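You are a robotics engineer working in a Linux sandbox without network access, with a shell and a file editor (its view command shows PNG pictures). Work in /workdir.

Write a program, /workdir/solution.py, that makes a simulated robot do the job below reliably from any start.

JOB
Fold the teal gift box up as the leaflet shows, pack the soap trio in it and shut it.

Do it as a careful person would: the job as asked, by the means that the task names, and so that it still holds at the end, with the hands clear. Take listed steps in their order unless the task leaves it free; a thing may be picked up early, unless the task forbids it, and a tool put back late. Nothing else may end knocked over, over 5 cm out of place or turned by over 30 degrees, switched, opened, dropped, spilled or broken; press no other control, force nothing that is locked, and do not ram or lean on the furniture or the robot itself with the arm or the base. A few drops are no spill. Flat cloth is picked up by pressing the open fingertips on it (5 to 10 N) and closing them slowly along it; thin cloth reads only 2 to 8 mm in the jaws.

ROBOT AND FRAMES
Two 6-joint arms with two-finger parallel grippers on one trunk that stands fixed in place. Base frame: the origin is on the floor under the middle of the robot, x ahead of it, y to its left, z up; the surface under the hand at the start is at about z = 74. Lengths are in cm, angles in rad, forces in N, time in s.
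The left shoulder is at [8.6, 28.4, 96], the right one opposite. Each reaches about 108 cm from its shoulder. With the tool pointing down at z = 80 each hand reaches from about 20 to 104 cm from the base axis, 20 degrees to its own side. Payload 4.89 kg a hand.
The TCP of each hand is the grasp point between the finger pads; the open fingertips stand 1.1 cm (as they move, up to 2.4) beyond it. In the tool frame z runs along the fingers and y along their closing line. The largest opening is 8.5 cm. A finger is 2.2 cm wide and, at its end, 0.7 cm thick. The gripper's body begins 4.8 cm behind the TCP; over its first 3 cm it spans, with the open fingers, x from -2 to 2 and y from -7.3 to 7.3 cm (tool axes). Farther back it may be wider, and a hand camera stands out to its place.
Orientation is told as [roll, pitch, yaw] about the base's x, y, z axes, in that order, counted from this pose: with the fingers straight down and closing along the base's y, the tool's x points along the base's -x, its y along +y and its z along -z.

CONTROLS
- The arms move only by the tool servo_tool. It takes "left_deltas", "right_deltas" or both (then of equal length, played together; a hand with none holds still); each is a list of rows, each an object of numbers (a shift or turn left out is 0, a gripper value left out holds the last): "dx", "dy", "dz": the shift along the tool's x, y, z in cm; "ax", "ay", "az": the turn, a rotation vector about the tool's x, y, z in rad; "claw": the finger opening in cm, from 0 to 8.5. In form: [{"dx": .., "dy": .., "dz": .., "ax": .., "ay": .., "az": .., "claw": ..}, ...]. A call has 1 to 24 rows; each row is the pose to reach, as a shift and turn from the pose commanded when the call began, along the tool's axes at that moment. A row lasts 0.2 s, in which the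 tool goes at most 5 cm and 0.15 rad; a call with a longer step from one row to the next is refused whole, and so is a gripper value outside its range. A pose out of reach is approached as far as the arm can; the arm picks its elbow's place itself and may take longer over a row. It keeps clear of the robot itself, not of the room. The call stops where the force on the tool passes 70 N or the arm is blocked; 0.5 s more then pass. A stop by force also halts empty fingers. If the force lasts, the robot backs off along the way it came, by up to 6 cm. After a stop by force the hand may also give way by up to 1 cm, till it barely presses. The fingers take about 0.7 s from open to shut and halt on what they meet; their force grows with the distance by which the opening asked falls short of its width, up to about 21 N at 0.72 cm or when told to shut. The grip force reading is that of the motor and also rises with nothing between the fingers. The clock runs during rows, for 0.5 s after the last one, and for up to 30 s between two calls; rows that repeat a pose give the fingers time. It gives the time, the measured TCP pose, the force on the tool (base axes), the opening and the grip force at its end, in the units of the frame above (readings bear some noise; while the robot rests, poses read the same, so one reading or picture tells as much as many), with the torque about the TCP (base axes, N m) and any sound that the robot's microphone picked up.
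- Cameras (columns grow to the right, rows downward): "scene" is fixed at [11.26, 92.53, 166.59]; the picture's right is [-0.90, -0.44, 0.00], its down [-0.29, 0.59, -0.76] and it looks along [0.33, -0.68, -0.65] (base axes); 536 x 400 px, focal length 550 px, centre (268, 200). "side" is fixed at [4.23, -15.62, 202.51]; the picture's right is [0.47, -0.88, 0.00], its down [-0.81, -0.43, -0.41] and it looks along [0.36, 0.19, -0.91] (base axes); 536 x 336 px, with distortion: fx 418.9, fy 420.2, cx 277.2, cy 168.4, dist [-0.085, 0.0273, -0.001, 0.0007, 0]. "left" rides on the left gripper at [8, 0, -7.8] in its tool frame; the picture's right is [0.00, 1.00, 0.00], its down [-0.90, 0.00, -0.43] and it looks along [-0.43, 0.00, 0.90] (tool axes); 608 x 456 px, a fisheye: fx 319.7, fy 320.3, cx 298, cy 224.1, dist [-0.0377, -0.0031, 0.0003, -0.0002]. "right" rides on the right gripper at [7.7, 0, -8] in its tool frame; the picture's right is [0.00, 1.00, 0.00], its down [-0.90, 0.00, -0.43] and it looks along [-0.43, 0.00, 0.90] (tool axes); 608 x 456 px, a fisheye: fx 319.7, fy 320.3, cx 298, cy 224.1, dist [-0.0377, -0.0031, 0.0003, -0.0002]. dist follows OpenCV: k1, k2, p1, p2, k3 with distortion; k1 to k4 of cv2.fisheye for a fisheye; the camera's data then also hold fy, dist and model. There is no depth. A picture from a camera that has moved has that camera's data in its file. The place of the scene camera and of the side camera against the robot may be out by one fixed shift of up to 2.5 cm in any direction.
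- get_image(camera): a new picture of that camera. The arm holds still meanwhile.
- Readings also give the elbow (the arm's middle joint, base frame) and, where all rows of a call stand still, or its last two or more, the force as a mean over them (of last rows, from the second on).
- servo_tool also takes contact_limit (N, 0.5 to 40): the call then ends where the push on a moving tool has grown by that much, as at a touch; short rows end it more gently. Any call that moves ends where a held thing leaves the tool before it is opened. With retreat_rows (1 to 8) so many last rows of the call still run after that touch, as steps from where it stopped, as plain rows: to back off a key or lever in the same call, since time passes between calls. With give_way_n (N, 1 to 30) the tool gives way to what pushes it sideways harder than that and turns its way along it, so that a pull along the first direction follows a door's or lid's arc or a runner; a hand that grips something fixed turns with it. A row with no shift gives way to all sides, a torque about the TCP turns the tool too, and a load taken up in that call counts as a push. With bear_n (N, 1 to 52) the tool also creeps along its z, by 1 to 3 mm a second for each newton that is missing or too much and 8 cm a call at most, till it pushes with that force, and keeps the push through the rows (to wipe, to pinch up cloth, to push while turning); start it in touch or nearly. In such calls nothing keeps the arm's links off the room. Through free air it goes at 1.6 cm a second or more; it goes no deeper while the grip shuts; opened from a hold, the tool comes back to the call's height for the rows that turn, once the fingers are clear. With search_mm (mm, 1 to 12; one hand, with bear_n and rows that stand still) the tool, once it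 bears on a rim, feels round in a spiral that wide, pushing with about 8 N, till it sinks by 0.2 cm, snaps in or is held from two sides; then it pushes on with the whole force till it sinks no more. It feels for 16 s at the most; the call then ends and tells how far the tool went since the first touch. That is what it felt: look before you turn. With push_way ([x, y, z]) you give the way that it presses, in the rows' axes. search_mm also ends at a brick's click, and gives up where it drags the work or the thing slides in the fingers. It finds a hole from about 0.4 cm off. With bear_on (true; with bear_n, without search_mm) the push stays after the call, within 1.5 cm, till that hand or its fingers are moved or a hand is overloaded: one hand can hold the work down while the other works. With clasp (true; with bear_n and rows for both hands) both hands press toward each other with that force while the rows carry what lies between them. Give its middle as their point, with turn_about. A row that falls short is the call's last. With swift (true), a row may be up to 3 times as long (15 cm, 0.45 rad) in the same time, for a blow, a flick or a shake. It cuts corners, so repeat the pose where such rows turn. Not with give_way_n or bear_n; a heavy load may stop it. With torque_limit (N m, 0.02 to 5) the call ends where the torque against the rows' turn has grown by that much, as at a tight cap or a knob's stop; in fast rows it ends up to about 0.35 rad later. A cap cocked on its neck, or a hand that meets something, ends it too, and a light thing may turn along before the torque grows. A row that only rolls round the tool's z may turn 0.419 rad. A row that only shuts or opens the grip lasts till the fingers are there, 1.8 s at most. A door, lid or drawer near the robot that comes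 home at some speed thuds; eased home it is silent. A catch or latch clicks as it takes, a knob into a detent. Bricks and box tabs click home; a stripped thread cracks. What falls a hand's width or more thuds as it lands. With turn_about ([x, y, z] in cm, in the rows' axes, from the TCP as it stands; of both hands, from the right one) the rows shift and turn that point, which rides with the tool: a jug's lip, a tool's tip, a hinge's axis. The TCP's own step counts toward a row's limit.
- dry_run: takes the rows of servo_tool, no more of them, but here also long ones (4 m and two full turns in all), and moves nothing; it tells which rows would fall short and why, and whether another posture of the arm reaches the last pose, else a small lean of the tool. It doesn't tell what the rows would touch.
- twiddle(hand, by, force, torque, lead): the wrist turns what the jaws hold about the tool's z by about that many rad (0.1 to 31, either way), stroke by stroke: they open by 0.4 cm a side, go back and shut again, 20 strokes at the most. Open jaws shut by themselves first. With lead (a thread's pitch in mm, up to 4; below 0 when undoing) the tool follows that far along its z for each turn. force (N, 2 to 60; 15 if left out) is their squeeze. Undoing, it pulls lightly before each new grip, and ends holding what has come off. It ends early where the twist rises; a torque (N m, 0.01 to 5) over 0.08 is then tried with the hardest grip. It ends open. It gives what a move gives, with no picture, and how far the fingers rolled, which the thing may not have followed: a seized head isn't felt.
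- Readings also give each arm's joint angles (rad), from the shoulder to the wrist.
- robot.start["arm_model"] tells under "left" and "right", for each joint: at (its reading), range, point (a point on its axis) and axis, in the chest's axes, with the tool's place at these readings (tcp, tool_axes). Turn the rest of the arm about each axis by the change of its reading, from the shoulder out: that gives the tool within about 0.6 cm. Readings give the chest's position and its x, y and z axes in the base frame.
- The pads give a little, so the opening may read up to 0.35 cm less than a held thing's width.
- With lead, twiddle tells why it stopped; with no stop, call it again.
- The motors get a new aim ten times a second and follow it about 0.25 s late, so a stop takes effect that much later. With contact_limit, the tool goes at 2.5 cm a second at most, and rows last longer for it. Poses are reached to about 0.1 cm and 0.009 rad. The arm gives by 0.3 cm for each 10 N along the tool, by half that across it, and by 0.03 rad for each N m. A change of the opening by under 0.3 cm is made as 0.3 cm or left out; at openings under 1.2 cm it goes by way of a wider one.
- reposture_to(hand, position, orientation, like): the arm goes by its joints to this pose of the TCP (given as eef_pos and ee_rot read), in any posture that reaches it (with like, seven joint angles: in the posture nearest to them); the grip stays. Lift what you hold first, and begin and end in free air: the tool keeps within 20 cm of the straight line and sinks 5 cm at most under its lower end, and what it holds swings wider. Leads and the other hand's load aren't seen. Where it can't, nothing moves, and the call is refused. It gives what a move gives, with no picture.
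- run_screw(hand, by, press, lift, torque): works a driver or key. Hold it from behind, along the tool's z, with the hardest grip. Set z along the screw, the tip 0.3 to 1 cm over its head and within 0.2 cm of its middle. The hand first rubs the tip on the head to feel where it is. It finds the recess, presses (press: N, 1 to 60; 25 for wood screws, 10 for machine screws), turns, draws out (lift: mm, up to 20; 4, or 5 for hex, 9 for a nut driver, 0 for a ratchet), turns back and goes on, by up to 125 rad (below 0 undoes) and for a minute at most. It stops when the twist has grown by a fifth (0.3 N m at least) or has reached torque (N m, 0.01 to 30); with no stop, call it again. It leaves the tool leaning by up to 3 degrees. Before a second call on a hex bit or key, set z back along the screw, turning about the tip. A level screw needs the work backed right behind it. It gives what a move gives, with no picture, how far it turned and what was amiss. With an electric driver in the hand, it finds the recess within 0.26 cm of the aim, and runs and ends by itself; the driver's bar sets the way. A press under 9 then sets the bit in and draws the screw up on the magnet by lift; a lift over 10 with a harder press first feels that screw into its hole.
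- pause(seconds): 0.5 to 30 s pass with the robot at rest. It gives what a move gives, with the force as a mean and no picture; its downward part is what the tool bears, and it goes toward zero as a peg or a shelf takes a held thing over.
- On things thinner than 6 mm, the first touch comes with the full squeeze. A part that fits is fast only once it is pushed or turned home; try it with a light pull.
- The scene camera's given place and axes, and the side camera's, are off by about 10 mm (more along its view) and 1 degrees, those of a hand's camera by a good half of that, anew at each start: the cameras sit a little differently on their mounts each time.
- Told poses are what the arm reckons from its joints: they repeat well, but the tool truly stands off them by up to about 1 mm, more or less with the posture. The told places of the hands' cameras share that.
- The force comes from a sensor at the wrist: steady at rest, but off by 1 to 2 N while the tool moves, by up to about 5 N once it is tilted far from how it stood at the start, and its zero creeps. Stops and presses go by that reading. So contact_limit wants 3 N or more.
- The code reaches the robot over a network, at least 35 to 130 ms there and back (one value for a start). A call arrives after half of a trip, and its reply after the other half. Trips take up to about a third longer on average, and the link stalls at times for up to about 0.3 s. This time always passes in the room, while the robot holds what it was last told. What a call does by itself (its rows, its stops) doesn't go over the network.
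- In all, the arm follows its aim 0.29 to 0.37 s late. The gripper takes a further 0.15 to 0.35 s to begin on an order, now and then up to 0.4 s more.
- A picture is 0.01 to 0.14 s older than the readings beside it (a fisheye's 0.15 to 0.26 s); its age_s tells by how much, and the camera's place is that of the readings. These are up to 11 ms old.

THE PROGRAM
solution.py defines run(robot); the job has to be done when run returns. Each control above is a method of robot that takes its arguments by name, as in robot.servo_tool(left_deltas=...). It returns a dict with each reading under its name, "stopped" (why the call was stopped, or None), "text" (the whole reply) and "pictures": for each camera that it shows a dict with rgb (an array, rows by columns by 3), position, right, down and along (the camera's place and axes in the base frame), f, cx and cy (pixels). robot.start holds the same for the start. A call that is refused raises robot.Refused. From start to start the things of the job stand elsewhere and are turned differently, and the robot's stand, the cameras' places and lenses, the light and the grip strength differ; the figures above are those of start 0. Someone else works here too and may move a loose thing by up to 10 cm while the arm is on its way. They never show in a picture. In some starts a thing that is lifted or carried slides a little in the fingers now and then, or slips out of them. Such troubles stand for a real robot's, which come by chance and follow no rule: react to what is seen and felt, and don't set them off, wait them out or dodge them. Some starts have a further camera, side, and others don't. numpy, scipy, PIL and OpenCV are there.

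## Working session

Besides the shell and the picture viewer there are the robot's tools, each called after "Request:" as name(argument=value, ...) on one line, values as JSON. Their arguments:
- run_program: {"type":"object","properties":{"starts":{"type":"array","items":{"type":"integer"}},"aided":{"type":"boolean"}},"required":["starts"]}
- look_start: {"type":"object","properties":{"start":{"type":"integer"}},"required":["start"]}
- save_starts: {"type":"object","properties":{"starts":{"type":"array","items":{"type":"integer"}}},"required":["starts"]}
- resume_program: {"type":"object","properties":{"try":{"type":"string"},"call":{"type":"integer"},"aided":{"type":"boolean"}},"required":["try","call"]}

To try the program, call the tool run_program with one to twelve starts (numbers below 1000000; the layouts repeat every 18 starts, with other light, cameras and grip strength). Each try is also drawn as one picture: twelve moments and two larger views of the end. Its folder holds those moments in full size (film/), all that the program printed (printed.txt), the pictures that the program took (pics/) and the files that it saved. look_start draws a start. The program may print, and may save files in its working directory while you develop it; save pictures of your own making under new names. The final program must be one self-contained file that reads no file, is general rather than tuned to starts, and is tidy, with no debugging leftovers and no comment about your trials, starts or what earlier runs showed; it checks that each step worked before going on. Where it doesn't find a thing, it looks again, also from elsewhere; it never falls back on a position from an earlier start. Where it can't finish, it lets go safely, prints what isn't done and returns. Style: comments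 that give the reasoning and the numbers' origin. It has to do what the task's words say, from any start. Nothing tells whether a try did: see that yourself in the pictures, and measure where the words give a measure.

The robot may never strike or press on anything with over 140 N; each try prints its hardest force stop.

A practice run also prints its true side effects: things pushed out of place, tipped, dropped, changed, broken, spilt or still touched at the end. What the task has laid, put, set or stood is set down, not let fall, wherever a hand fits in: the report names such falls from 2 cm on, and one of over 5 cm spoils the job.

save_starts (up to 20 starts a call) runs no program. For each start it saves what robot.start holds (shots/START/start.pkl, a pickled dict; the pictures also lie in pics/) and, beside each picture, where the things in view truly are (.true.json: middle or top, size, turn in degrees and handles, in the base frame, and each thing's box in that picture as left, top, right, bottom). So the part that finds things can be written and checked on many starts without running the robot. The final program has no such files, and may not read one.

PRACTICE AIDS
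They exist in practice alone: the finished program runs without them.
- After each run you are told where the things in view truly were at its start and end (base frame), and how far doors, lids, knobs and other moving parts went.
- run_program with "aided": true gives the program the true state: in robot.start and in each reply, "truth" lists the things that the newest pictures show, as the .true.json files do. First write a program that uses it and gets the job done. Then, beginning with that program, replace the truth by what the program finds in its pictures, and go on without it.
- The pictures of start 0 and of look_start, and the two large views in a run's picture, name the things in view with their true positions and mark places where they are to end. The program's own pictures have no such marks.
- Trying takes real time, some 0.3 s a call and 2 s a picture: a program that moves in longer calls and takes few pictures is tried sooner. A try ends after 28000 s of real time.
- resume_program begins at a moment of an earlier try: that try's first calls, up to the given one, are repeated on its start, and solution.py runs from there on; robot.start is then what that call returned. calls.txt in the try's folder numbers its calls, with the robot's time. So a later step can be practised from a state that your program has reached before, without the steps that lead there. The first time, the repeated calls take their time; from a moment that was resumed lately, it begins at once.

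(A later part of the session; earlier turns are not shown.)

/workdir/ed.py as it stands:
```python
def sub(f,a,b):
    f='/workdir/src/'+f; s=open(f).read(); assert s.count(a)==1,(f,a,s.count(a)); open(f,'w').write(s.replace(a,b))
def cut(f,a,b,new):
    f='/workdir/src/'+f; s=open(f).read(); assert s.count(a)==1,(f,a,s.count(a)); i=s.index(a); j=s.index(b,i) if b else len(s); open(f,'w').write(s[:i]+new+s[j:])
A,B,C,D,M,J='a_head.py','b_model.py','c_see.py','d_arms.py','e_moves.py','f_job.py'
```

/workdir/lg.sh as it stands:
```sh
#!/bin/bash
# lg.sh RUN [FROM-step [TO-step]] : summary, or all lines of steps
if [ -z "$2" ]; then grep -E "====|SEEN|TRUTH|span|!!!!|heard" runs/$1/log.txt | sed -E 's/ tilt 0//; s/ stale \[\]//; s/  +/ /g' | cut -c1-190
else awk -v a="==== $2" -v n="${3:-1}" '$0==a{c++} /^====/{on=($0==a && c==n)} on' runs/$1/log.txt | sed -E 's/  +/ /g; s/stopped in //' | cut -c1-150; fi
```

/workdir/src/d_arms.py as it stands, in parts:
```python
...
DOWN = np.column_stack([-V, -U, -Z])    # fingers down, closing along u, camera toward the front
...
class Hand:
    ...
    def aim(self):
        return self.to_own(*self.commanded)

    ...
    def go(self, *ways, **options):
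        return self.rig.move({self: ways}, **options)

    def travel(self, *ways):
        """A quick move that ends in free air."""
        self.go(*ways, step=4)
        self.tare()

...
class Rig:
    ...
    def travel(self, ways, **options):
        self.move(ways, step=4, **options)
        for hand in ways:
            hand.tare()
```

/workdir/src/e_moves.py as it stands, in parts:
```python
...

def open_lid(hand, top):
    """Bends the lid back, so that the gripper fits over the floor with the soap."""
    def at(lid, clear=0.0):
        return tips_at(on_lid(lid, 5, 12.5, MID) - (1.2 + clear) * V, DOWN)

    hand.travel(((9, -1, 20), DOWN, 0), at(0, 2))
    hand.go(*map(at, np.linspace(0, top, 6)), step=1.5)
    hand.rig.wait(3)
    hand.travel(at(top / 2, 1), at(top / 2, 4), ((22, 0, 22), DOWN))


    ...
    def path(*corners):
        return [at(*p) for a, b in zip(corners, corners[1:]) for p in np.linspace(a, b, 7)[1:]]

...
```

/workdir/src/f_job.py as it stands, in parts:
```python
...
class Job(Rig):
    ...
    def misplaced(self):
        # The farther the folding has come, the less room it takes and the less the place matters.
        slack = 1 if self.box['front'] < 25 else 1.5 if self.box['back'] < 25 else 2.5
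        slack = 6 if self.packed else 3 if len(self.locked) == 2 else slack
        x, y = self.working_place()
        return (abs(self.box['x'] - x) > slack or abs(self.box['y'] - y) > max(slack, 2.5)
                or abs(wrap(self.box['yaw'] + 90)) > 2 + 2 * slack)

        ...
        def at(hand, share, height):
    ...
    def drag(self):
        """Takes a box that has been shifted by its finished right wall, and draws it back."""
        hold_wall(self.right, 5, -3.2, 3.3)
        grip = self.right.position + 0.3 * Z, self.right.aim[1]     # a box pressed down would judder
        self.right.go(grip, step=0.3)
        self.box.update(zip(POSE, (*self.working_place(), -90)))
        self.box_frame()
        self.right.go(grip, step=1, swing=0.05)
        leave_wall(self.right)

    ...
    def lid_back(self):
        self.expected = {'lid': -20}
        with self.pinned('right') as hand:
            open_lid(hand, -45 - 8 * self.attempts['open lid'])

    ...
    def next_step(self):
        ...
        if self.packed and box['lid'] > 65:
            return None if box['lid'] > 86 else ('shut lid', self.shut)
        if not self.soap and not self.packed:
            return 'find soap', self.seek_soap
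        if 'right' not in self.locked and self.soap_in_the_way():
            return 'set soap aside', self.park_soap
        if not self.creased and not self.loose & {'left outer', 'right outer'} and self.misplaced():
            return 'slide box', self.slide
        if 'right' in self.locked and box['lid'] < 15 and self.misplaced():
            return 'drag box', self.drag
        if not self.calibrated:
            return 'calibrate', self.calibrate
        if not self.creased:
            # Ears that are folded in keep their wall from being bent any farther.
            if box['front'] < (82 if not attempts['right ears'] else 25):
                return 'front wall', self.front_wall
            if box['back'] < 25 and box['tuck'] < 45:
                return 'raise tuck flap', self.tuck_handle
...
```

Request:
run_program(starts=[315,308,326,330,329], aided=true)

```text
start 315: the program ran to its end; ended at 964 s after 515 calls; force stops 1, the hardest at 70 N; side effects: none; picture: runs/082_start315/film.png
truly, at the start (base frame, cm): teal gift box middle [36.3, 22.0, 74.1], turned -64.0 degrees; soap trio middle [41.3, -13.3, 75.4], turned -110.0 degrees; teal gift box inside top [36.7, 22.1, 74.3], turned -64.0 degrees; teal gift box right inner wall middle [44.2, 5.9, 74.1], turned to 0.0 degrees (shut 90.0, open 0.0); teal gift box left lid wing middle [46.8, 38.3, 74.1], turned to 0.0 degrees (shut 90.0, open 0.0); teal gift box right wall top middle [42.9, 8.5, 74.1], turned to 0.0 degrees (shut 90.0, open 0.0); leaflet middle [75.9, 16.1, 87.3], turned -97.0 degrees; teal gift box right back ear middle [48.7, 15.2, 74.1], turned to 0.0 degrees (shut 90.0, open 0.0); teal gift box tuck flap middle [58.1, 32.6, 74.1], turned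 to -0.0 degrees (shut 90.0, open 0.0); teal gift box right outer wall middle [41.6, 11.2, 74.1], turned to -0.0 degrees (shut 90.0, open 0.0); teal gift box right lid wing middle [55.6, 20.1, 74.1], turned to 0.0 degrees (shut 90.0, open 0.0); teal gift box lid middle [51.1, 29.2, 74.1], turned to -0.0 degrees (shut 90.0, open 0.0); teal gift box left back ear middle [38.6, 35.8, 74.1], turned to 0.0 degrees (shut 90.0, open 0.0); teal gift box right front ear middle [34.0, 8.1, 74.1], turned to -0.0 degrees (shut 90.0, open 0.0); teal gift box back wall middle [43.8, 25.6, 74.1], turned to -0.0 degrees (shut 90.0, open 0.0); teal gift box left inner wall middle [28.5, 38.1, 74.1], turned to 0.0 degrees (shut 90.0, open 0.0)
truly, at the end (base frame, cm): teal gift box middle [41.1, 0.2, 74.1], turned -89.0 degrees; soap trio middle [40.8, 0.1, 75.7], turned -88.0 degrees; teal gift box inside top [41.5, 0.2, 74.3], turned -89.0 degrees; teal gift box left wall top middle [40.8, 9.3, 79.4], turned to 94.6 degrees (shut 90.0, open 0.0); teal gift box right wall top middle [41.3, -8.8, 79.4], turned to 94.8 degrees (shut 90.0, open 0.0); teal gift box left outer wall middle [40.8, 9.6, 76.8], turned to 89.5 degrees (shut 90.0, open 0.0); teal gift box right outer wall middle [41.3, -9.1, 76.8], turned to 89.5 degrees (shut 90.0, open 0.0); teal gift box left front ear middle [37.6, 9.2, 76.7], turned to 89.5 degrees (shut 90.0, open 0.0); teal gift box right front ear middle [38.1, -8.9, 76.7], turned to 89.5 degrees (shut 90.0, open 0.0); teal gift box left inner wall middle [40.8, 8.9, 76.8], turned to 85.7 degrees (shut 90.0, open 0.0); teal gift box right lid wing middle [41.3, -7.7, 77.3], turned to 96.2 degrees (shut 90.0, open 0.0); teal gift box right inner wall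 middle [41.3, -8.5, 76.8], turned to 85.6 degrees (shut 90.0, open 0.0); teal gift box left lid wing middle [40.9, 8.1, 77.3], turned to 101.0 degrees (shut 90.0, open 0.0); teal gift box left back ear middle [44.0, 9.3, 76.6], turned to 89.5 degrees (shut 90.0, open 0.0); teal gift box right back ear middle [44.4, -8.7, 76.6], turned to 89.5 degrees (shut 90.0, open 0.0); teal gift box lid middle [41.1, 0.2, 79.2], turned to 91.2 degrees (shut 90.0, open 0.0)
truly, parts that move: teal gift box right inner wall turns from 90 (shut) to 0 (open) degrees: 0 at the start, -17.5 to 109 on the way, 85.6 at the end; teal gift box left lid wing turns from 90 (shut) to 0 (open) degrees: 0 at the start, 0 to 172 on the way, 101 at the end; teal gift box right wall top turns from 90 (shut) to 0 (open) degrees: 0 at the start, -0.3 to 122.1 on the way, 94.8 at the end; teal gift box right back ear turns from 90 (shut) to 0 (open) degrees: 0 at the start, -40.5 to 156 on the way, 89.5 at the end; teal gift box tuck flap turns from 90 (shut) to 0 (open) degrees: -0 at the start, -24.9 to 119.1 on the way, 88.3 at the end; teal gift box right outer wall turns from 90 (shut) to 0 (open) degrees: -0 at the start, -0.1 to 90.5 on the way, 89.5 at the end; teal gift box right lid wing turns from 90 (shut) to 0 (open) degrees: 0 at the start, 0 to 164.8 on the way, 96.2 at the end; teal gift box lid turns from 90 (shut) to 0 (open) degrees: -0 at the start, -45.3 to 91.2 on the way, 91.2 at the end
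left side wall: stopped in row 6 (right hand): the force on the tool passed its limit at 70 N (the readings are from after the stop); the commanded pose is now the measured one
right wing: the fingers did not get astride the side wall
result None
find box, set soap aside, slide box x3, calibrate, front wall, raise tuck flap, back wall, right ears, left ears, square walls, right side wall, left side wall x2, drag box x2, open lid, pack soap, tuck flap, right wing x2, left wing, shut lid

start 308: the program ran to its end; ended at 669 s after 362 calls; force stops 0; side effects: none; picture: runs/082_start308/film.png
truly, at the start (base frame, cm): teal gift box middle [31.6, 16.9, 74.1], turned -99.0 degrees; soap trio middle [42.2, -14.7, 75.4], turned 129.0 degrees; teal gift box inside top [32.0, 16.9, 74.3], turned -99.0 degrees; teal gift box left lid wing middle [49.5, 24.4, 74.1], turned to 0.0 degrees (shut 90.0, open 0.0); teal gift box right lid wing middle [46.5, 4.4, 74.1], turned to 0.0 degrees (shut 90.0, open 0.0); teal gift box left back ear middle [41.4, 27.0, 74.1], turned to 0.0 degrees (shut 90.0, open 0.0); leaflet middle [78.1, 14.4, 87.3], turned -90.0 degrees; teal gift box tuck flap middle [55.6, 13.3, 74.1], turned to -0.0 degrees (shut 90.0, open 0.0); teal gift box right back ear middle [38.0, 4.4, 74.1], turned to 0.0 degrees (shut 90.0, open 0.0); teal gift box left inner wall middle [34.3, 34.6, 74.1], turned to 0.0 degrees (shut 90.0, open 0.0); teal gift box lid middle [47.9, 14.5, 74.1], turned to -0.0 degrees (shut 90.0, open 0.0); teal gift box left wall top middle [33.9, 31.7, 74.1], turned to 0.0 degrees (shut 90.0, open 0.0); teal gift box left outer wall middle [33.4, 28.8, 74.1], turned to -0.0 degrees (shut 90.0,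 open 0.0); teal gift box right inner wall middle [29.0, -0.8, 74.1], turned to 0.0 degrees (shut 90.0, open 0.0); teal gift box right wall top middle [29.4, 2.1, 74.1], turned to 0.0 degrees (shut 90.0, open 0.0); teal gift box back wall middle [39.9, 15.7, 74.1], turned to -0.0 degrees (shut 90.0, open 0.0)
truly, at the end (base frame, cm): teal gift box middle [33.2, 8.6, 74.2], turned -100.0 degrees; soap trio middle [40.2, -29.5, 75.4], turned 0.0 degrees; teal gift box inside top [33.6, 8.5, 74.3], turned -100.0 degrees; teal gift box left lid wing middle [38.9, 17.9, 84.8], turned to 0.2 degrees (shut 90.0, open 0.0); teal gift box right lid wing middle [35.3, -2.1, 84.8], turned to 4.7 degrees (shut 90.0, open 0.0); teal gift box right wall top middle [31.6, -0.3, 79.4], turned to 94.9 degrees (shut 90.0, open 0.0); teal gift box tuck flap middle [34.7, 8.3, 92.0], turned to 6.1 degrees (shut 90.0, open 0.0); teal gift box left inner wall middle [36.2, 26.2, 74.2], turned to 0.4 degrees (shut 90.0, open 0.0); teal gift box left wall top middle [35.7, 23.3, 74.2], turned to -0.1 degrees (shut 90.0, open 0.0); teal gift box left front ear middle [31.6, 18.0, 76.7], turned to 89.2 degrees (shut 90.0, open 0.0); teal gift box right outer wall middle [31.6, -0.6, 76.8], turned to 89.5 degrees (shut 90.0, open 0.0); teal gift box right front ear middle [28.5, 0.2, 76.7], turned to 89.5 degrees (shut 90.0, open 0.0); teal gift box right inner wall middle [31.7, 0.0, 76.8], turned to 85.3 degrees (shut 90.0, open 0.0); teal gift box left back ear middle [37.9, 16.9, 76.7], turned to 88.8 degrees (shut 90.0, open 0.0); teal gift box right back ear middle [34.8, -0.9, 76.7], turned to 89.5 degrees (shut 90.0, open 0.0); teal gift box left outer wall middle [35.2, 20.4, 74.2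], turned to 0.5 degrees (shut 90.0, open 0.0)
truly, parts that move: teal gift box left lid wing turns from 90 (shut) to 0 (open) degrees: 0 at the start, 0 to 0.2 on the way, 0.2 at the end; teal gift box right lid wing turns from 90 (shut) to 0 (open) degrees: 0 at the start, 0 to 14.6 on the way, 4.7 at the end; teal gift box left back ear turns from 90 (shut) to 0 (open) degrees: 0 at the start, -57.4 to 156.2 on the way, 88.8 at the end; teal gift box tuck flap turns from 90 (shut) to 0 (open) degrees: -0 at the start, -27.2 to 114.2 on the way, 6.1 at the end; teal gift box right back ear turns from 90 (shut) to 0 (open) degrees: 0 at the start, -57.4 to 155.7 on the way, 89.5 at the end; teal gift box left inner wall turns from 90 (shut) to 0 (open) degrees: 0 at the start, 0 to 1.8 on the way, 0.4 at the end; teal gift box lid turns from 90 (shut) to 0 (open) degrees: -0 at the start, -10.9 to 42.7 on the way, 18.9 at the end; teal gift box left wall top turns from 90 (shut) to 0 (open) degrees: 0 at the start, -0.4 to 1.1 on the way, -0.1 at the end
set soap aside: the soap is not in the hand
left side wall: the fingers did not get astride the side wall
left side wall: the fingers did not get astride the side wall
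left side wall: the fingers did not get astride the side wall
left side wall: the fingers did not get astride the side wall
left side wall: the fingers did not get astride the side wall
left side wall: the fingers did not get astride the side wall
result left side wall
find box, set soap aside x2, slide box x3, calibrate, front wall, raise tuck flap, back wall, right ears, left ears, square walls, right side wall, left side wall x6

start 326: the program ran to its end; ended at 969 s after 500 calls; force stops 0; side effects: none; picture: runs/082_start326/film.png
truly, at the start (base frame, cm): teal gift box middle [31.6, 16.9, 74.1], turned -99.0 degrees; soap trio middle [42.2, -14.7, 75.4], turned 129.0 degrees; teal gift box inside top [32.0, 16.9, 74.3], turned -99.0 degrees; teal gift box left lid wing middle [49.5, 24.4, 74.1], turned to 0.0 degrees (shut 90.0, open 0.0); teal gift box right lid wing middle [46.5, 4.4, 74.1], turned to 0.0 degrees (shut 90.0, open 0.0); teal gift box left back ear middle [41.4, 27.0, 74.1], turned to 0.0 degrees (shut 90.0, open 0.0); teal gift box left inner wall middle [34.3, 34.6, 74.1], turned to 0.0 degrees (shut 90.0, open 0.0); teal gift box right back ear middle [38.0, 4.4, 74.1], turned to 0.0 degrees (shut 90.0, open 0.0); teal gift box left wall top middle [33.9, 31.7, 74.1], turned to 0.0 degrees (shut 90.0, open 0.0); teal gift box tuck flap middle [55.6, 13.3, 74.1], turned to -0.0 degrees (shut 90.0, open 0.0); teal gift box left outer wall middle [33.4, 28.8, 74.1], turned to -0.0 degrees (shut 90.0, open 0.0); leaflet middle [78.1, 14.4, 87.3], turned -90.0 degrees; teal gift box lid middle [47.9, 14.5, 74.1], turned to -0.0 degrees (shut 90.0, open 0.0); teal gift box right inner wall middle [29.0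, -0.8, 74.1], turned to 0.0 degrees (shut 90.0, open 0.0); teal gift box right wall top middle [29.4, 2.1, 74.1], turned to 0.0 degrees (shut 90.0, open 0.0); teal gift box right outer wall middle [29.8, 5.0, 74.1], turned to -0.0 degrees (shut 90.0, open 0.0)
truly, at the end (base frame, cm): teal gift box middle [41.9, 0.2, 74.1], turned -89.0 degrees; soap trio middle [41.6, 0.2, 75.7], turned 90.0 degrees; teal gift box inside top [42.3, 0.2, 74.3], turned -89.0 degrees; teal gift box left wall top middle [41.8, 9.2, 79.4], turned to 94.8 degrees (shut 90.0, open 0.0); teal gift box right wall top middle [42.0, -8.8, 79.4], turned to 94.6 degrees (shut 90.0, open 0.0); teal gift box left outer wall middle [41.8, 9.5, 76.8], turned to 89.5 degrees (shut 90.0, open 0.0); teal gift box left front ear middle [38.6, 9.1, 76.7], turned to 89.5 degrees (shut 90.0, open 0.0); teal gift box right outer wall middle [42.0, -9.2, 76.8], turned to 89.5 degrees (shut 90.0, open 0.0); teal gift box right front ear middle [38.8, -8.9, 76.7], turned to 89.5 degrees (shut 90.0, open 0.0); teal gift box left inner wall middle [41.8, 8.9, 76.8], turned to 85.5 degrees (shut 90.0, open 0.0); teal gift box left lid wing middle [41.8, 8.0, 77.3], turned to 101.1 degrees (shut 90.0, open 0.0); teal gift box right lid wing middle [42.0, -7.8, 77.3], turned to 96.9 degrees (shut 90.0, open 0.0); teal gift box right inner wall middle [42.0, -8.5, 76.8], turned to 85.8 degrees (shut 90.0, open 0.0); teal gift box left back ear middle [44.9, 9.2, 76.6], turned to 89.5 degrees (shut 90.0, open 0.0); teal gift box right back ear middle [45.2, -8.8, 76.6], turned to 89.5 degrees (shut 90.0, open 0.0); teal gift box lid middle [42.0, 0.2, 79.2], turned to 91.2 degrees (shut 90.0, open 0.0)
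truly, parts that move: teal gift box left lid wing turns from 90 (shut) to 0 (open) degrees: 0 at the start, -0.1 to 172 on the way, 101.1 at the end; teal gift box right lid wing turns from 90 (shut) to 0 (open) degrees: 0 at the start, 0 to 165.4 on the way, 96.9 at the end; teal gift box left back ear turns from 90 (shut) to 0 (open) degrees: 0 at the start, -59.2 to 156.9 on the way, 89.5 at the end; teal gift box left inner wall turns from 90 (shut) to 0 (open) degrees: 0 at the start, -16.3 to 107.4 on the way, 85.5 at the end; teal gift box right back ear turns from 90 (shut) to 0 (open) degrees: 0 at the start, -59.2 to 157.4 on the way, 89.5 at the end; teal gift box left wall top turns from 90 (shut) to 0 (open) degrees: 0 at the start, -0.4 to 120.2 on the way, 94.8 at the end; teal gift box tuck flap turns from 90 (shut) to 0 (open) degrees: -0 at the start, -27.4 to 118.9 on the way, 88.3 at the end; teal gift box left outer wall turns from 90 (shut) to 0 (open) degrees: -0 at the start, -1.4 to 90.4 on the way, 89.5 at the end
left side wall: the fingers did not get astride the side wall
right wing: the fingers did not get astride the side wall
result None
find box, set soap aside, slide box x2, calibrate, front wall, raise tuck flap, back wall, right ears, left ears, square walls, right side wall, left side wall x2, drag box x2, open lid, pack soap, tuck flap, right wing x2, left wing, shut lid

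start 330: the program ran to its end; ended at 1077 s after 551 calls; force stops 0; side effects: none; picture: runs/082_start330/film.png
truly, at the start (base frame, cm): teal gift box middle [77.3, 11.3, 74.1], turned -69.0 degrees; soap trio middle [81.0, -21.4, 75.4], turned -41.0 degrees; teal gift box inside top [77.6, 11.5, 74.3], turned -69.0 degrees; teal gift box left inner wall middle [70.9, 28.1, 74.1], turned to 0.0 degrees (shut 90.0, open 0.0); teal gift box left wall top middle [71.9, 25.3, 74.1], turned to 0.0 degrees (shut 90.0, open 0.0); teal gift box left outer wall middle [73.0, 22.5, 74.1], turned to -0.0 degrees (shut 90.0, open 0.0); teal gift box left back ear middle [80.8, 24.9, 74.1], turned to 0.0 degrees (shut 90.0, open 0.0); teal gift box left front ear middle [65.6, 19.1, 74.1], turned to -0.0 degrees (shut 90.0, open 0.0); teal gift box left lid wing middle [89.2, 26.7, 74.1], turned to 0.0 degrees (shut 90.0, open 0.0); teal gift box back wall middle [85.0, 14.3, 74.1], turned to -0.0 degrees (shut 90.0, open 0.0); teal gift box right front ear middle [73.7, -2.3, 74.1], turned to -0.0 degrees (shut 90.0, open 0.0); teal gift box right inner wall middle [83.6, -5.4, 74.1], turned to 0.0 degrees (shut 90.0, open 0.0); teal gift box front wall middle [69.5, 8.4, 74.1], turned to 0.0 degrees (shut 90.0, open 0.0); teal gift box right wall top middle [82.6, -2.7, 74.1], turned to 0.0 degrees (shut 90.0, open 0.0); teal gift box lid middle [92.6, 17.2, 74.1], turned to -0.0 degrees (shut 90.0, open 0.0); teal gift box right outer wall middle [81.5, 0.1, 74.1], turned to -0.0 degrees (shut 90.0, open 0.0)
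truly, at the end (base frame, cm): teal gift box middle [66.0, -3.2, 74.1], turned -90.0 degrees; soap trio middle [65.5, -3.2, 75.7], turned 90.0 degrees; teal gift box inside top [66.4, -3.2, 74.3], turned -90.0 degrees; teal gift box left wall top middle [66.0, 5.9, 79.5], turned to 87.1 degrees (shut 90.0, open 0.0); teal gift box right wall top middle [66.1, -12.2, 79.4], turned to 90.6 degrees (shut 90.0, open 0.0); teal gift box left outer wall middle [66.0, 6.2, 76.8], turned to 89.5 degrees (shut 90.0, open 0.0); teal gift box left front ear middle [62.8, 5.8, 76.7], turned to 89.5 degrees (shut 90.0, open 0.0); teal gift box right outer wall middle [66.1, -12.5, 76.8], turned to 89.5 degrees (shut 90.0, open 0.0); teal gift box right front ear middle [62.9, -12.2, 76.7], turned to 89.5 degrees (shut 90.0, open 0.0); teal gift box left inner wall middle [66.0, 5.5, 76.9], turned to 92.2 degrees (shut 90.0, open 0.0); teal gift box left lid wing middle [66.0, 4.7, 77.4], turned to 101.0 degrees (shut 90.0, open 0.0); teal gift box right lid wing middle [66.1, -11.1, 77.3], turned to 96.5 degrees (shut 90.0, open 0.0); teal gift box right inner wall middle [66.1, -11.8, 76.8], turned to 88.6 degrees (shut 90.0, open 0.0); teal gift box left back ear middle [69.1, 5.9, 76.6], turned to 89.5 degrees (shut 90.0, open 0.0); teal gift box right back ear middle [69.2, -12.2, 76.6], turned to 89.5 degrees (shut 90.0, open 0.0); teal gift box lid middle [66.1, -3.2, 79.2], turned to 91.0 degrees (shut 90.0, open 0.0)
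truly, parts that move: teal gift box left inner wall turns from 90 (shut) to 0 (open) degrees: 0 at the start, -0.2 to 107.4 on the way, 92.2 at the end; teal gift box left wall top turns from 90 (shut) to 0 (open) degrees: 0 at the start, -0.4 to 104.5 on the way, 87.1 at the end; teal gift box left outer wall turns from 90 (shut) to 0 (open) degrees: -0 at the start, -4.7 to 90.4 on the way, 89.5 at the end; teal gift box left back ear turns from 90 (shut) to 0 (open) degrees: 0 at the start, -46.3 to 155.8 on the way, 89.5 at the end; teal gift box left front ear turns from 90 (shut) to 0 (open) degrees: -0 at the start, -41.4 to 154.3 on the way, 89.5 at the end; teal gift box left lid wing turns from 90 (shut) to 0 (open) degrees: 0 at the start, 0 to 172 on the way, 101 at the end; teal gift box back wall turns from 90 (shut) to 0 (open) degrees: -0 at the start, -0 to 152.7 on the way, 91.4 at the end; teal gift box right front ear turns from 90 (shut) to 0 (open) degrees: -0 at the start, -41.4 to 154.8 on the way, 89.5 at the end
left side wall: the fingers did not get astride the side wall
right wing: the fingers did not get astride the side wall
result None
find box, set soap aside, slide box x7, calibrate, front wall, raise tuck flap, back wall, right ears, left ears, square walls, right side wall, left side wall x2, drag box x2, open lid, pack soap, tuck flap, right wing x2, left wing, shut lid

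start 329: the program ran to its end; ended at 1002 s after 506 calls; force stops 0; side effects: none; picture: runs/082_start329/film.png
truly, at the start (base frame, cm): teal gift box middle [33.2, 17.2, 74.1], turned -87.0 degrees; soap trio middle [31.6, -17.4, 75.4], turned -171.0 degrees; teal gift box inside top [33.6, 17.2, 74.3], turned -87.0 degrees; teal gift box left lid wing middle [49.2, 28.2, 74.1], turned to 0.0 degrees (shut 90.0, open 0.0); teal gift box left back ear middle [40.7, 29.1, 74.1], turned to 0.0 degrees (shut 90.0, open 0.0); leaflet middle [76.7, 8.9, 87.3], turned -91.0 degrees; teal gift box tuck flap middle [57.4, 18.5, 74.1], turned to -0.0 degrees (shut 90.0, open 0.0); teal gift box lid middle [49.6, 18.1, 74.1], turned to -0.0 degrees (shut 90.0, open 0.0); teal gift box left inner wall middle [32.2, 35.1, 74.1], turned to 0.0 degrees (shut 90.0, open 0.0); teal gift box left wall top middle [32.4, 32.1, 74.1], turned to 0.0 degrees (shut 90.0, open 0.0); teal gift box back wall middle [41.5, 17.6, 74.1], turned to -0.0 degrees (shut 90.0, open 0.0); teal gift box left outer wall middle [32.5, 29.1, 74.1], turned to -0.0 degrees (shut 90.0, open 0.0); teal gift box right lid wing middle [50.3, 8.0, 74.1], turned to 0.0 degrees (shut 90.0, open 0.0); teal gift box right back ear middle [42.0, 6.2, 74.1], turned to 0.0 degrees (shut 90.0, open 0.0); teal gift box left front ear middle [24.4, 28.2, 74.1], turned to -0.0 degrees (shut 90.0, open 0.0); teal gift box right inner wall middle [34.2, -0.7, 74.1], turned to 0.0 degrees (shut 90.0, open 0.0)
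truly, at the end (base frame, cm): teal gift box middle [41.5, -0.1, 74.1], turned -90.0 degrees; soap trio middle [41.3, -0.1, 75.7], turned -90.0 degrees; teal gift box inside top [41.9, -0.1, 74.3], turned -90.0 degrees; teal gift box left wall top middle [41.5, 8.9, 79.4], turned to 94.6 degrees (shut 90.0, open 0.0); teal gift box right wall top middle [41.5, -9.1, 79.4], turned to 94.3 degrees (shut 90.0, open 0.0); teal gift box left outer wall middle [41.5, 9.3, 76.8], turned to 89.5 degrees (shut 90.0, open 0.0); teal gift box right outer wall middle [41.5, -9.4, 76.8], turned to 89.5 degrees (shut 90.0, open 0.0); teal gift box left front ear middle [38.3, 8.9, 76.7], turned to 89.5 degrees (shut 90.0, open 0.0); teal gift box right front ear middle [38.3, -9.1, 76.7], turned to 89.5 degrees (shut 90.0, open 0.0); teal gift box left inner wall middle [41.5, 8.6, 76.8], turned to 85.8 degrees (shut 90.0, open 0.0); teal gift box left lid wing middle [41.5, 7.7, 77.3], turned to 101.0 degrees (shut 90.0, open 0.0); teal gift box right lid wing middle [41.5, -8.1, 77.3], turned to 96.8 degrees (shut 90.0, open 0.0); teal gift box right inner wall middle [41.5, -8.8, 76.8], turned to 86.1 degrees (shut 90.0, open 0.0); teal gift box left back ear middle [44.6, 8.9, 76.6], turned to 89.5 degrees (shut 90.0, open 0.0); teal gift box right back ear middle [44.6, -9.1, 76.6], turned to 89.5 degrees (shut 90.0, open 0.0); teal gift box lid middle [41.6, -0.1, 79.2], turned to 91.1 degrees (shut 90.0, open 0.0)
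truly, parts that move: teal gift box left lid wing turns from 90 (shut) to 0 (open) degrees: 0 at the start, 0 to 172 on the way, 101 at the end; teal gift box left back ear turns from 90 (shut) to 0 (open) degrees: 0 at the start, -58 to 157.5 on the way, 89.5 at the end; teal gift box tuck flap turns from 90 (shut) to 0 (open) degrees: -0 at the start, -27.8 to 119.1 on the way, 88.4 at the end; teal gift box lid turns from 90 (shut) to 0 (open) degrees: -0 at the start, -44.4 to 91.1 on the way, 91.1 at the end; teal gift box left inner wall turns from 90 (shut) to 0 (open) degrees: 0 at the start, -20.8 to 108 on the way, 85.8 at the end; teal gift box left wall top turns from 90 (shut) to 0 (open) degrees: 0 at the start, -0.4 to 125.1 on the way, 94.6 at the end; teal gift box back wall turns from 90 (shut) to 0 (open) degrees: -0 at the start, -0 to 155.9 on the way, 91.3 at the end; teal gift box left outer wall turns from 90 (shut) to 0 (open) degrees: -0 at the start, -2.4 to 90.5 on the way, 89.5 at the end
left side wall: the fingers did not get astride the side wall
right wing: the fingers did not get astride the side wall
result None
find box, set soap aside, slide box x2, calibrate, front wall, raise tuck flap, back wall, right ears, left ears, square walls, right side wall, left side wall x2, drag box x2, open lid, pack soap, tuck flap, right wing x2, left wing, shut lid
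```

```bash
cd /workdir; ./sm.py 082; ./lg.sh 082_start308 "set soap aside" | cut -c1-150; ./lg.sh 082_start308 "left side wall" 1; ./lg.sh 082_start308 "left side wall" 2
```

```text
082_start308 | findbo, setsoas !'the soap is not in the hand'), setsoas, slidebo, calib, frontwa 90, raisetufl 63, slidebo, backwa 90, slidebo, rightea 90/88, leftea 92/91/85/84, squarwa 91/93, rightsiwa 2c, leftsiwa !'the fingers did not get astride the side wall') 0c, leftsiwa !'the fingers did not get astride the side wall') 0c, leftsiwa !'the fingers did not get astride the side wall') 0c, leftsiwa !'the fingers did not get astride the side wall') 0c, leftsiwa !'the fingers did not get astride the side wall') 0c, leftsiwa !'the fingers did not get astride the side wall') 0c 

082_start315 | findbo, setsoas, slidebo, slidebo, calib, frontwa 90, raisetufl 63, backwa 89, slidebo, rightea 90/90, leftea 91/91/86/80, squarwa 86/91, rightsiwa 2c extra, leftsiwa !'stopped in row 6 (right hand): the force on the tool passed i 0c, dragbo, leftsiwa 2c extra, openli -21, packso, tuckfl -5/68, rightwi 0 !'the fingers did not get astride the side wall'), dragbo, rightwi 98, leftwi 102/-10/68, shutli 89 

082_start326 | findbo, setsoas, slidebo, calib, frontwa 90, raisetufl 65, backwa 91, slidebo, rightea 89/89, leftea 90/93/87/84, squarwa 86/92, rightsiwa 2c, leftsiwa !'the fingers did not get astride the side wall') 0c, dragbo, leftsiwa 2c, openli -21, packso, tuckfl -5/67, rightwi 7 !'the fingers did not get astride the side wall'), dragbo, rightwi 97, leftwi 102/-13/62, shutli 89 

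082_start329 | findbo, setsoas, slidebo, calib, frontwa 91, raisetufl 63, backwa 90, slidebo, rightea 88/90, leftea 91/92/86/84, squarwa 92/92, rightsiwa 2c, leftsiwa !'the fingers did not get astride the side wall') 0c, dragbo, leftsiwa 2c, openli -20, packso, tuckfl -5/67, rightwi 4 !'the fingers did not get astride the side wall'), dragbo, rightwi 96, leftwi 102/-13/66, shutli 89 

082_start330 | findbo, setsoas, slidebo, slidebo, slidebo, slidebo, calib, slidebo, frontwa 90, slidebo, raisetufl 63, backwa 91, slidebo, rightea 88/88, leftea 91/91/86/81, squarwa 86/91, rightsiwa 2c, leftsiwa !'the fingers did not get astride the side wall') 0c, dragbo, leftsiwa 2c, openli -21, packso, tuckfl -6/68, rightwi 0 !'the fingers did not get astride the side wall'), dragbo, rightwi 97, leftwi 102/-11/68, shutli 89 

==== set soap aside
 [11] grip_soap:1290 r p=[ 0.02 -0.07 14.99] F=[-0.9 0.1 0. ] w=8.47 
 [14] grip_soap:1297 r p=[-0.08 0.02 9.04] F=[0.9 0.3 0.4] w=6.79 
 [15] grip_soap:1298 r p=[-0.02 0.02 2.93] F=[ 0.1 -0.6 -0.3] w=6.79 
 [16] grip_soap:1300 r p=[-0.02 0.01 2.93] F=[-0.1 -0.3 -0.1] w=0.0 
!!!! Setback('the soap is not in the hand')
 [17] withdraw:663 r p=[-0.02 0.01 2.93] F=[-0. -0.5 -0.1] w=0.0 
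 [18] withdraw:665 r p=[-0.01 -0.04 23.98] F=[-0.1 -0.6 -0.1] w=0.0 
 [19] pictures:1090 l p=[22.07 -2.99 23.04] F=[-0.7 0. -0.2] w=0.0 r p=[21.97 -3.03 23.01] F=[-0.4 -0.4 -0.1] w=0.0 
[23] t=31 SEEN (31.86 16.85 -98.8) agree 0.98 soap [ 51.42 -18.75 128.12 0.96]
 TRUTH (31.62 16.91 -98.7) tilt 0 soap ([51.4, -18.4, 75.4], 129.0) stale []
==== left side wall
 [304] hold_wall:679 r p=[ 8.95 -0.98 12.4 ] F=[ 9.5 1. 24.4] w=2.95 
 [305] hold_wall:680 r p=[ 8.91 -1.14 11.69] F=[ -7. -1.3 -18.7] w=3.0 row 2 (right hand): the force on the tool changed by as much as was asked; the 
!!!! Setback('the fingers did not get astride the side wall')
 [306] withdraw:663 r p=[ 8.78 -1.21 11.28] F=[ -8.3 -0.7 -16.8] w=4.99 
 [307] withdraw:665 r p=[ 8.64 -1.21 23.37] F=[ -9.2 -1.1 -24.4] w=4.99 
 [308] pictures:1090 l p=[22.03 -2.95 22.95] F=[0.3 0.1 0. ] w=0.0 r p=[22.03 -3.07 23.03] F=[ 0.2 -0.2 0.8] w=0.0 
 [313] pictures:1090 l p=[21.94 -3.04 23.07] F=[-0.3 0.6 0.2] w=0.0 r p=[22.03 -3. 22.95] F=[-0.4 0.2 -0.3] w=0.0 
[317] t=612 SEEN (33.06 8.51 -101.3) front=91 back=90 lid=18 Lfe=93 Lbe=91 Rfe=90 Rbe=90 Ro=90 Rt=93 Ri=87 agree 0.90 soap [ 39.77 -29.58 180.15 0.97]
 TRUTH (33.13 8.57 -100.8) front=90 back=88 lid=19 Lfe=89 Lbe=89 Rfe=90 Rbe=90 Rw=5 Ro=90 Rt=95 Ri=85 tilt 0 soap ([40.2, -29.5, 75.4], 0.0) stale ['b
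==== left side wall
 [318] hold_wall:679 r p=[ 9.02 -1.23 11.26] F=[ 0.7 -0.5 -0.4] w=3.0 
 [319] hold_wall:680 r p=[ 8.96 -1.21 9.76] F=[-0.9 0.5 0.4] w=3.0 row 3 (right hand): the force on the tool changed by as much as was asked; the 
!!!! Setback('the fingers did not get astride the side wall')
 [320] withdraw:663 r p=[ 8.97 -1.23 9.8 ] F=[-0.5 0.2 1.5] w=4.99 
 [321] withdraw:665 r p=[ 8.91 -1.18 24.04] F=[-0.4 0.6 0. ] w=4.99 
 [322] pictures:1090 l p=[21.96 -2.97 22.95] F=[-0. -0.1 -0.3] w=0.0 r p=[22. -3.02 22.98] F=[-0.4 0.5 -0.2] w=0.0 
[326] t=624 SEEN (33.15 8.56 -101.2) front=90 back=89 lid=19 tuck=-2 Lfe=93 Lbe=91 Rfe=90 Rbe=90 Ro=90 Rt=93 Ri=87 agree 0.91 soap [ 39.8 -29.59 179.8
 TRUTH (33.20 8.63 -101.1) front=90 back=88 lid=19 Lfe=89 Lbe=89 Rfe=90 Rbe=90 Rw=5 Ro=90 Rt=95 Ri=85 tilt 0 soap ([40.2, -29.5, 75.4], 0.0) stale ['b
```

View /workdir/runs/082_start308/film.png

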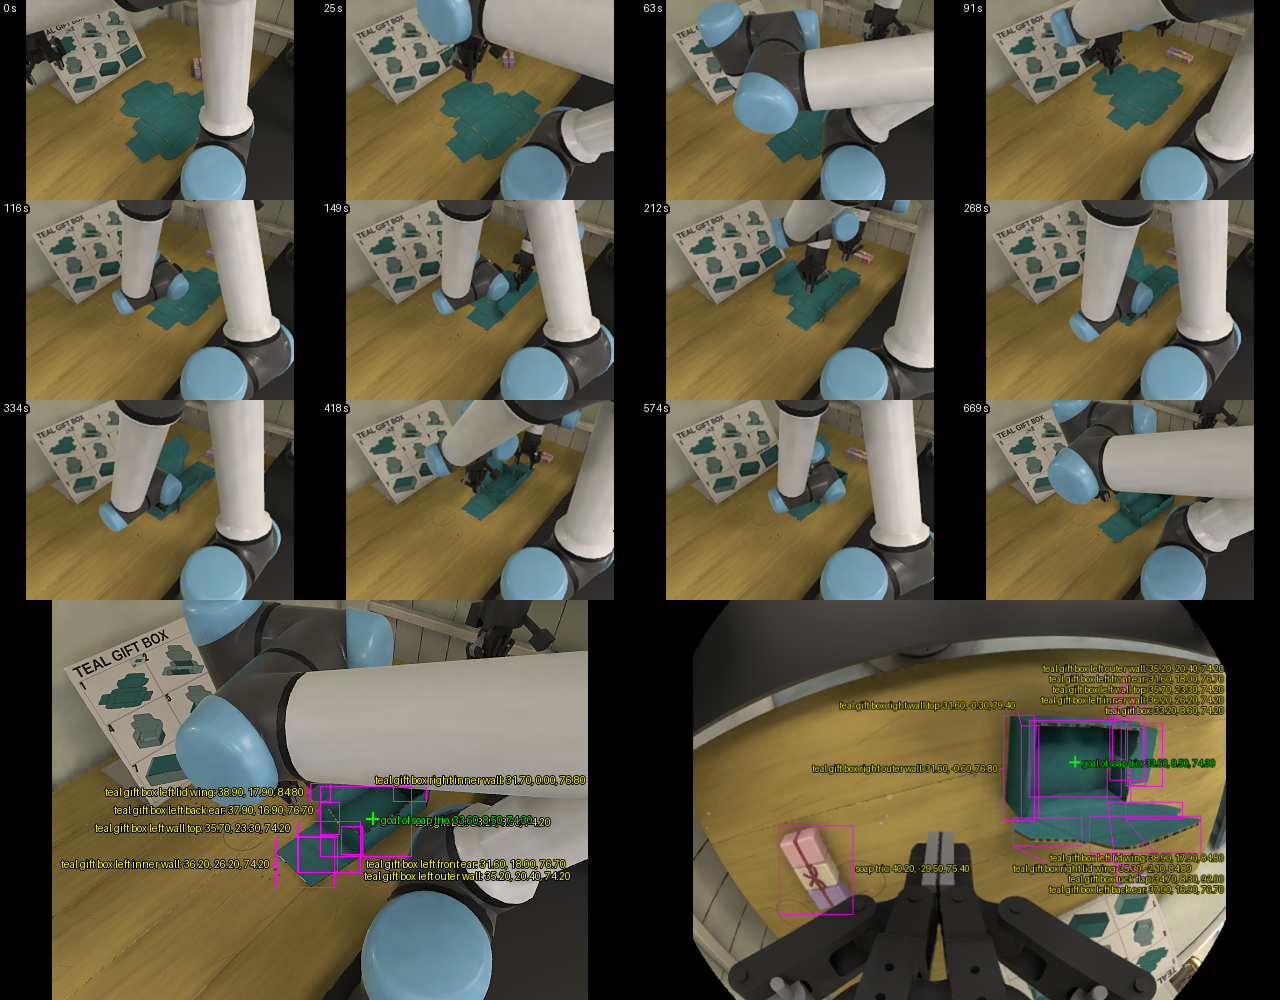

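```bash
cd /workdir; cat > /tmp/e.py <<'EOF'
import sys; sys.path.insert(0,'/workdir')
from ed import *
sub(M,"def open_lid(hand, top):","def open_lid(hand, lid, top):")
sub(M,"""    hand.travel(((9, -1, 20), DOWN, 0), at(0, 2))
    hand.go(*map(at, np.linspace(0, top, 6)), step=1.5)
""","""    hand.travel((at(lid, 5)[0] + 4 * U, DOWN, 0), at(lid, 2))
    hand.go(*map(at, np.linspace(lid, top, 6)), step=1.5)
""")
sub(J,"open_lid(hand, -45 - 8 * self.attempts['open lid'])","open_lid(hand, max(self.box['lid'], 0), -45 - 8 * self.attempts['open lid'])")
sub(J,"""        if 'right' in self.locked and box['lid'] < 15 and self.misplaced():
""","""        if 'right' in self.locked and not self.packed and box['lid'] > 10:
            return 'open lid', self.lid_back    # it overhangs the walls that the holder takes
        if 'right' in self.locked and box['lid'] < 15 and self.misplaced():
""")
sub(J,"        grip = self.right.position + 0.3 * Z, self.right.aim[1]     # a box pressed down would judder\n","        grip = self.right.position + 0.3 * Z, self.right.aim[1]     # lifted, so as not to judder\n")
EOF
python3 /tmp/e.py; ./mk.py from=082_start308 "first=left side wall" nth=1
```

```text
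resume call 317 of 362
```

Request:
resume_program(try="082_start308", call=317, aided=true)

```text
start 308: the program ran to its end; ended at 959 s after 180 calls; force stops 0; side effects: none; picture: runs/083_start308/film.png
truly, at the start (base frame, cm): teal gift box middle [31.6, 16.9, 74.1], turned -99.0 degrees; soap trio middle [42.2, -14.7, 75.4], turned 129.0 degrees; teal gift box inside top [32.0, 16.9, 74.3], turned -99.0 degrees; teal gift box left lid wing middle [49.5, 24.4, 74.1], turned to 0.0 degrees (shut 90.0, open 0.0); teal gift box right lid wing middle [46.5, 4.4, 74.1], turned to 0.0 degrees (shut 90.0, open 0.0); teal gift box left back ear middle [41.4, 27.0, 74.1], turned to 0.0 degrees (shut 90.0, open 0.0); leaflet middle [78.1, 14.4, 87.3], turned -90.0 degrees; teal gift box tuck flap middle [55.6, 13.3, 74.1], turned to -0.0 degrees (shut 90.0, open 0.0); teal gift box right back ear middle [38.0, 4.4, 74.1], turned to 0.0 degrees (shut 90.0, open 0.0); teal gift box left inner wall middle [34.3, 34.6, 74.1], turned to 0.0 degrees (shut 90.0, open 0.0); teal gift box lid middle [47.9, 14.5, 74.1], turned to -0.0 degrees (shut 90.0, open 0.0); teal gift box left wall top middle [33.9, 31.7, 74.1], turned to 0.0 degrees (shut 90.0, open 0.0); teal gift box left outer wall middle [33.4, 28.8, 74.1], turned to -0.0 degrees (shut 90.0, open 0.0); teal gift box right inner wall middle [29.0, -0.8, 74.1], turned to 0.0 degrees (shut 90.0, open 0.0); teal gift box right wall top middle [29.4, 2.1, 74.1], turned to 0.0 degrees (shut 90.0, open 0.0); teal gift box back wall middle [39.9, 15.7, 74.1], turned to -0.0 degrees (shut 90.0, open 0.0)
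truly, at the end (base frame, cm): teal gift box middle [42.8, -0.1, 74.1], turned -92.0 degrees; soap trio middle [42.2, 0.2, 75.7], turned 88.0 degrees; teal gift box inside top [43.2, -0.1, 74.3], turned -92.0 degrees; teal gift box right wall top middle [42.6, -9.1, 79.4], turned to 94.8 degrees (shut 90.0, open 0.0); teal gift box left wall top middle [43.1, 8.9, 79.4], turned to 94.8 degrees (shut 90.0, open 0.0); teal gift box right outer wall middle [42.5, -9.4, 76.8], turned to 89.5 degrees (shut 90.0, open 0.0); teal gift box right front ear middle [39.4, -9.0, 76.7], turned to 89.5 degrees (shut 90.0, open 0.0); teal gift box left outer wall middle [43.1, 9.3, 76.8], turned to 89.5 degrees (shut 90.0, open 0.0); teal gift box left front ear middle [39.9, 9.0, 76.7], turned to 89.5 degrees (shut 90.0, open 0.0); teal gift box right lid wing middle [42.6, -8.1, 77.3], turned to 95.2 degrees (shut 90.0, open 0.0); teal gift box right inner wall middle [42.6, -8.8, 76.8], turned to 85.6 degrees (shut 90.0, open 0.0); teal gift box left inner wall middle [43.1, 8.6, 76.8], turned to 85.5 degrees (shut 90.0, open 0.0); teal gift box left lid wing middle [43.1, 7.8, 77.3], turned to 100.9 degrees (shut 90.0, open 0.0); teal gift box right back ear middle [45.7, -9.2, 76.6], turned to 89.5 degrees (shut 90.0, open 0.0); teal gift box left back ear middle [46.2, 8.8, 76.6], turned to 89.5 degrees (shut 90.0, open 0.0); teal gift box lid middle [42.9, -0.1, 79.2], turned to 91.1 degrees (shut 90.0, open 0.0)
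truly, parts that move: teal gift box left lid wing turns from 90 (shut) to 0 (open) degrees: 0 at the start, 0 to 172 on the way, 100.9 at the end; teal gift box right lid wing turns from 90 (shut) to 0 (open) degrees: 0 at the start, 0 to 163.1 on the way, 95.2 at the end; teal gift box left back ear turns from 90 (shut) to 0 (open) degrees: 0 at the start, -57.4 to 156.2 on the way, 89.5 at the end; teal gift box tuck flap turns from 90 (shut) to 0 (open) degrees: -0 at the start, -27.2 to 119.1 on the way, 88.4 at the end; teal gift box right back ear turns from 90 (shut) to 0 (open) degrees: 0 at the start, -57.4 to 155.7 on the way, 89.5 at the end; teal gift box left inner wall turns from 90 (shut) to 0 (open) degrees: 0 at the start, -18.5 to 107.3 on the way, 85.5 at the end; teal gift box lid turns from 90 (shut) to 0 (open) degrees: -0 at the start, -44 to 91.1 on the way, 91.1 at the end; teal gift box left wall top turns from 90 (shut) to 0 (open) degrees: 0 at the start, -0.4 to 122.5 on the way, 94.8 at the end
result None
open lid, drag box, left side wall, pack soap, tuck flap, right wing, left wing, shut lid
```

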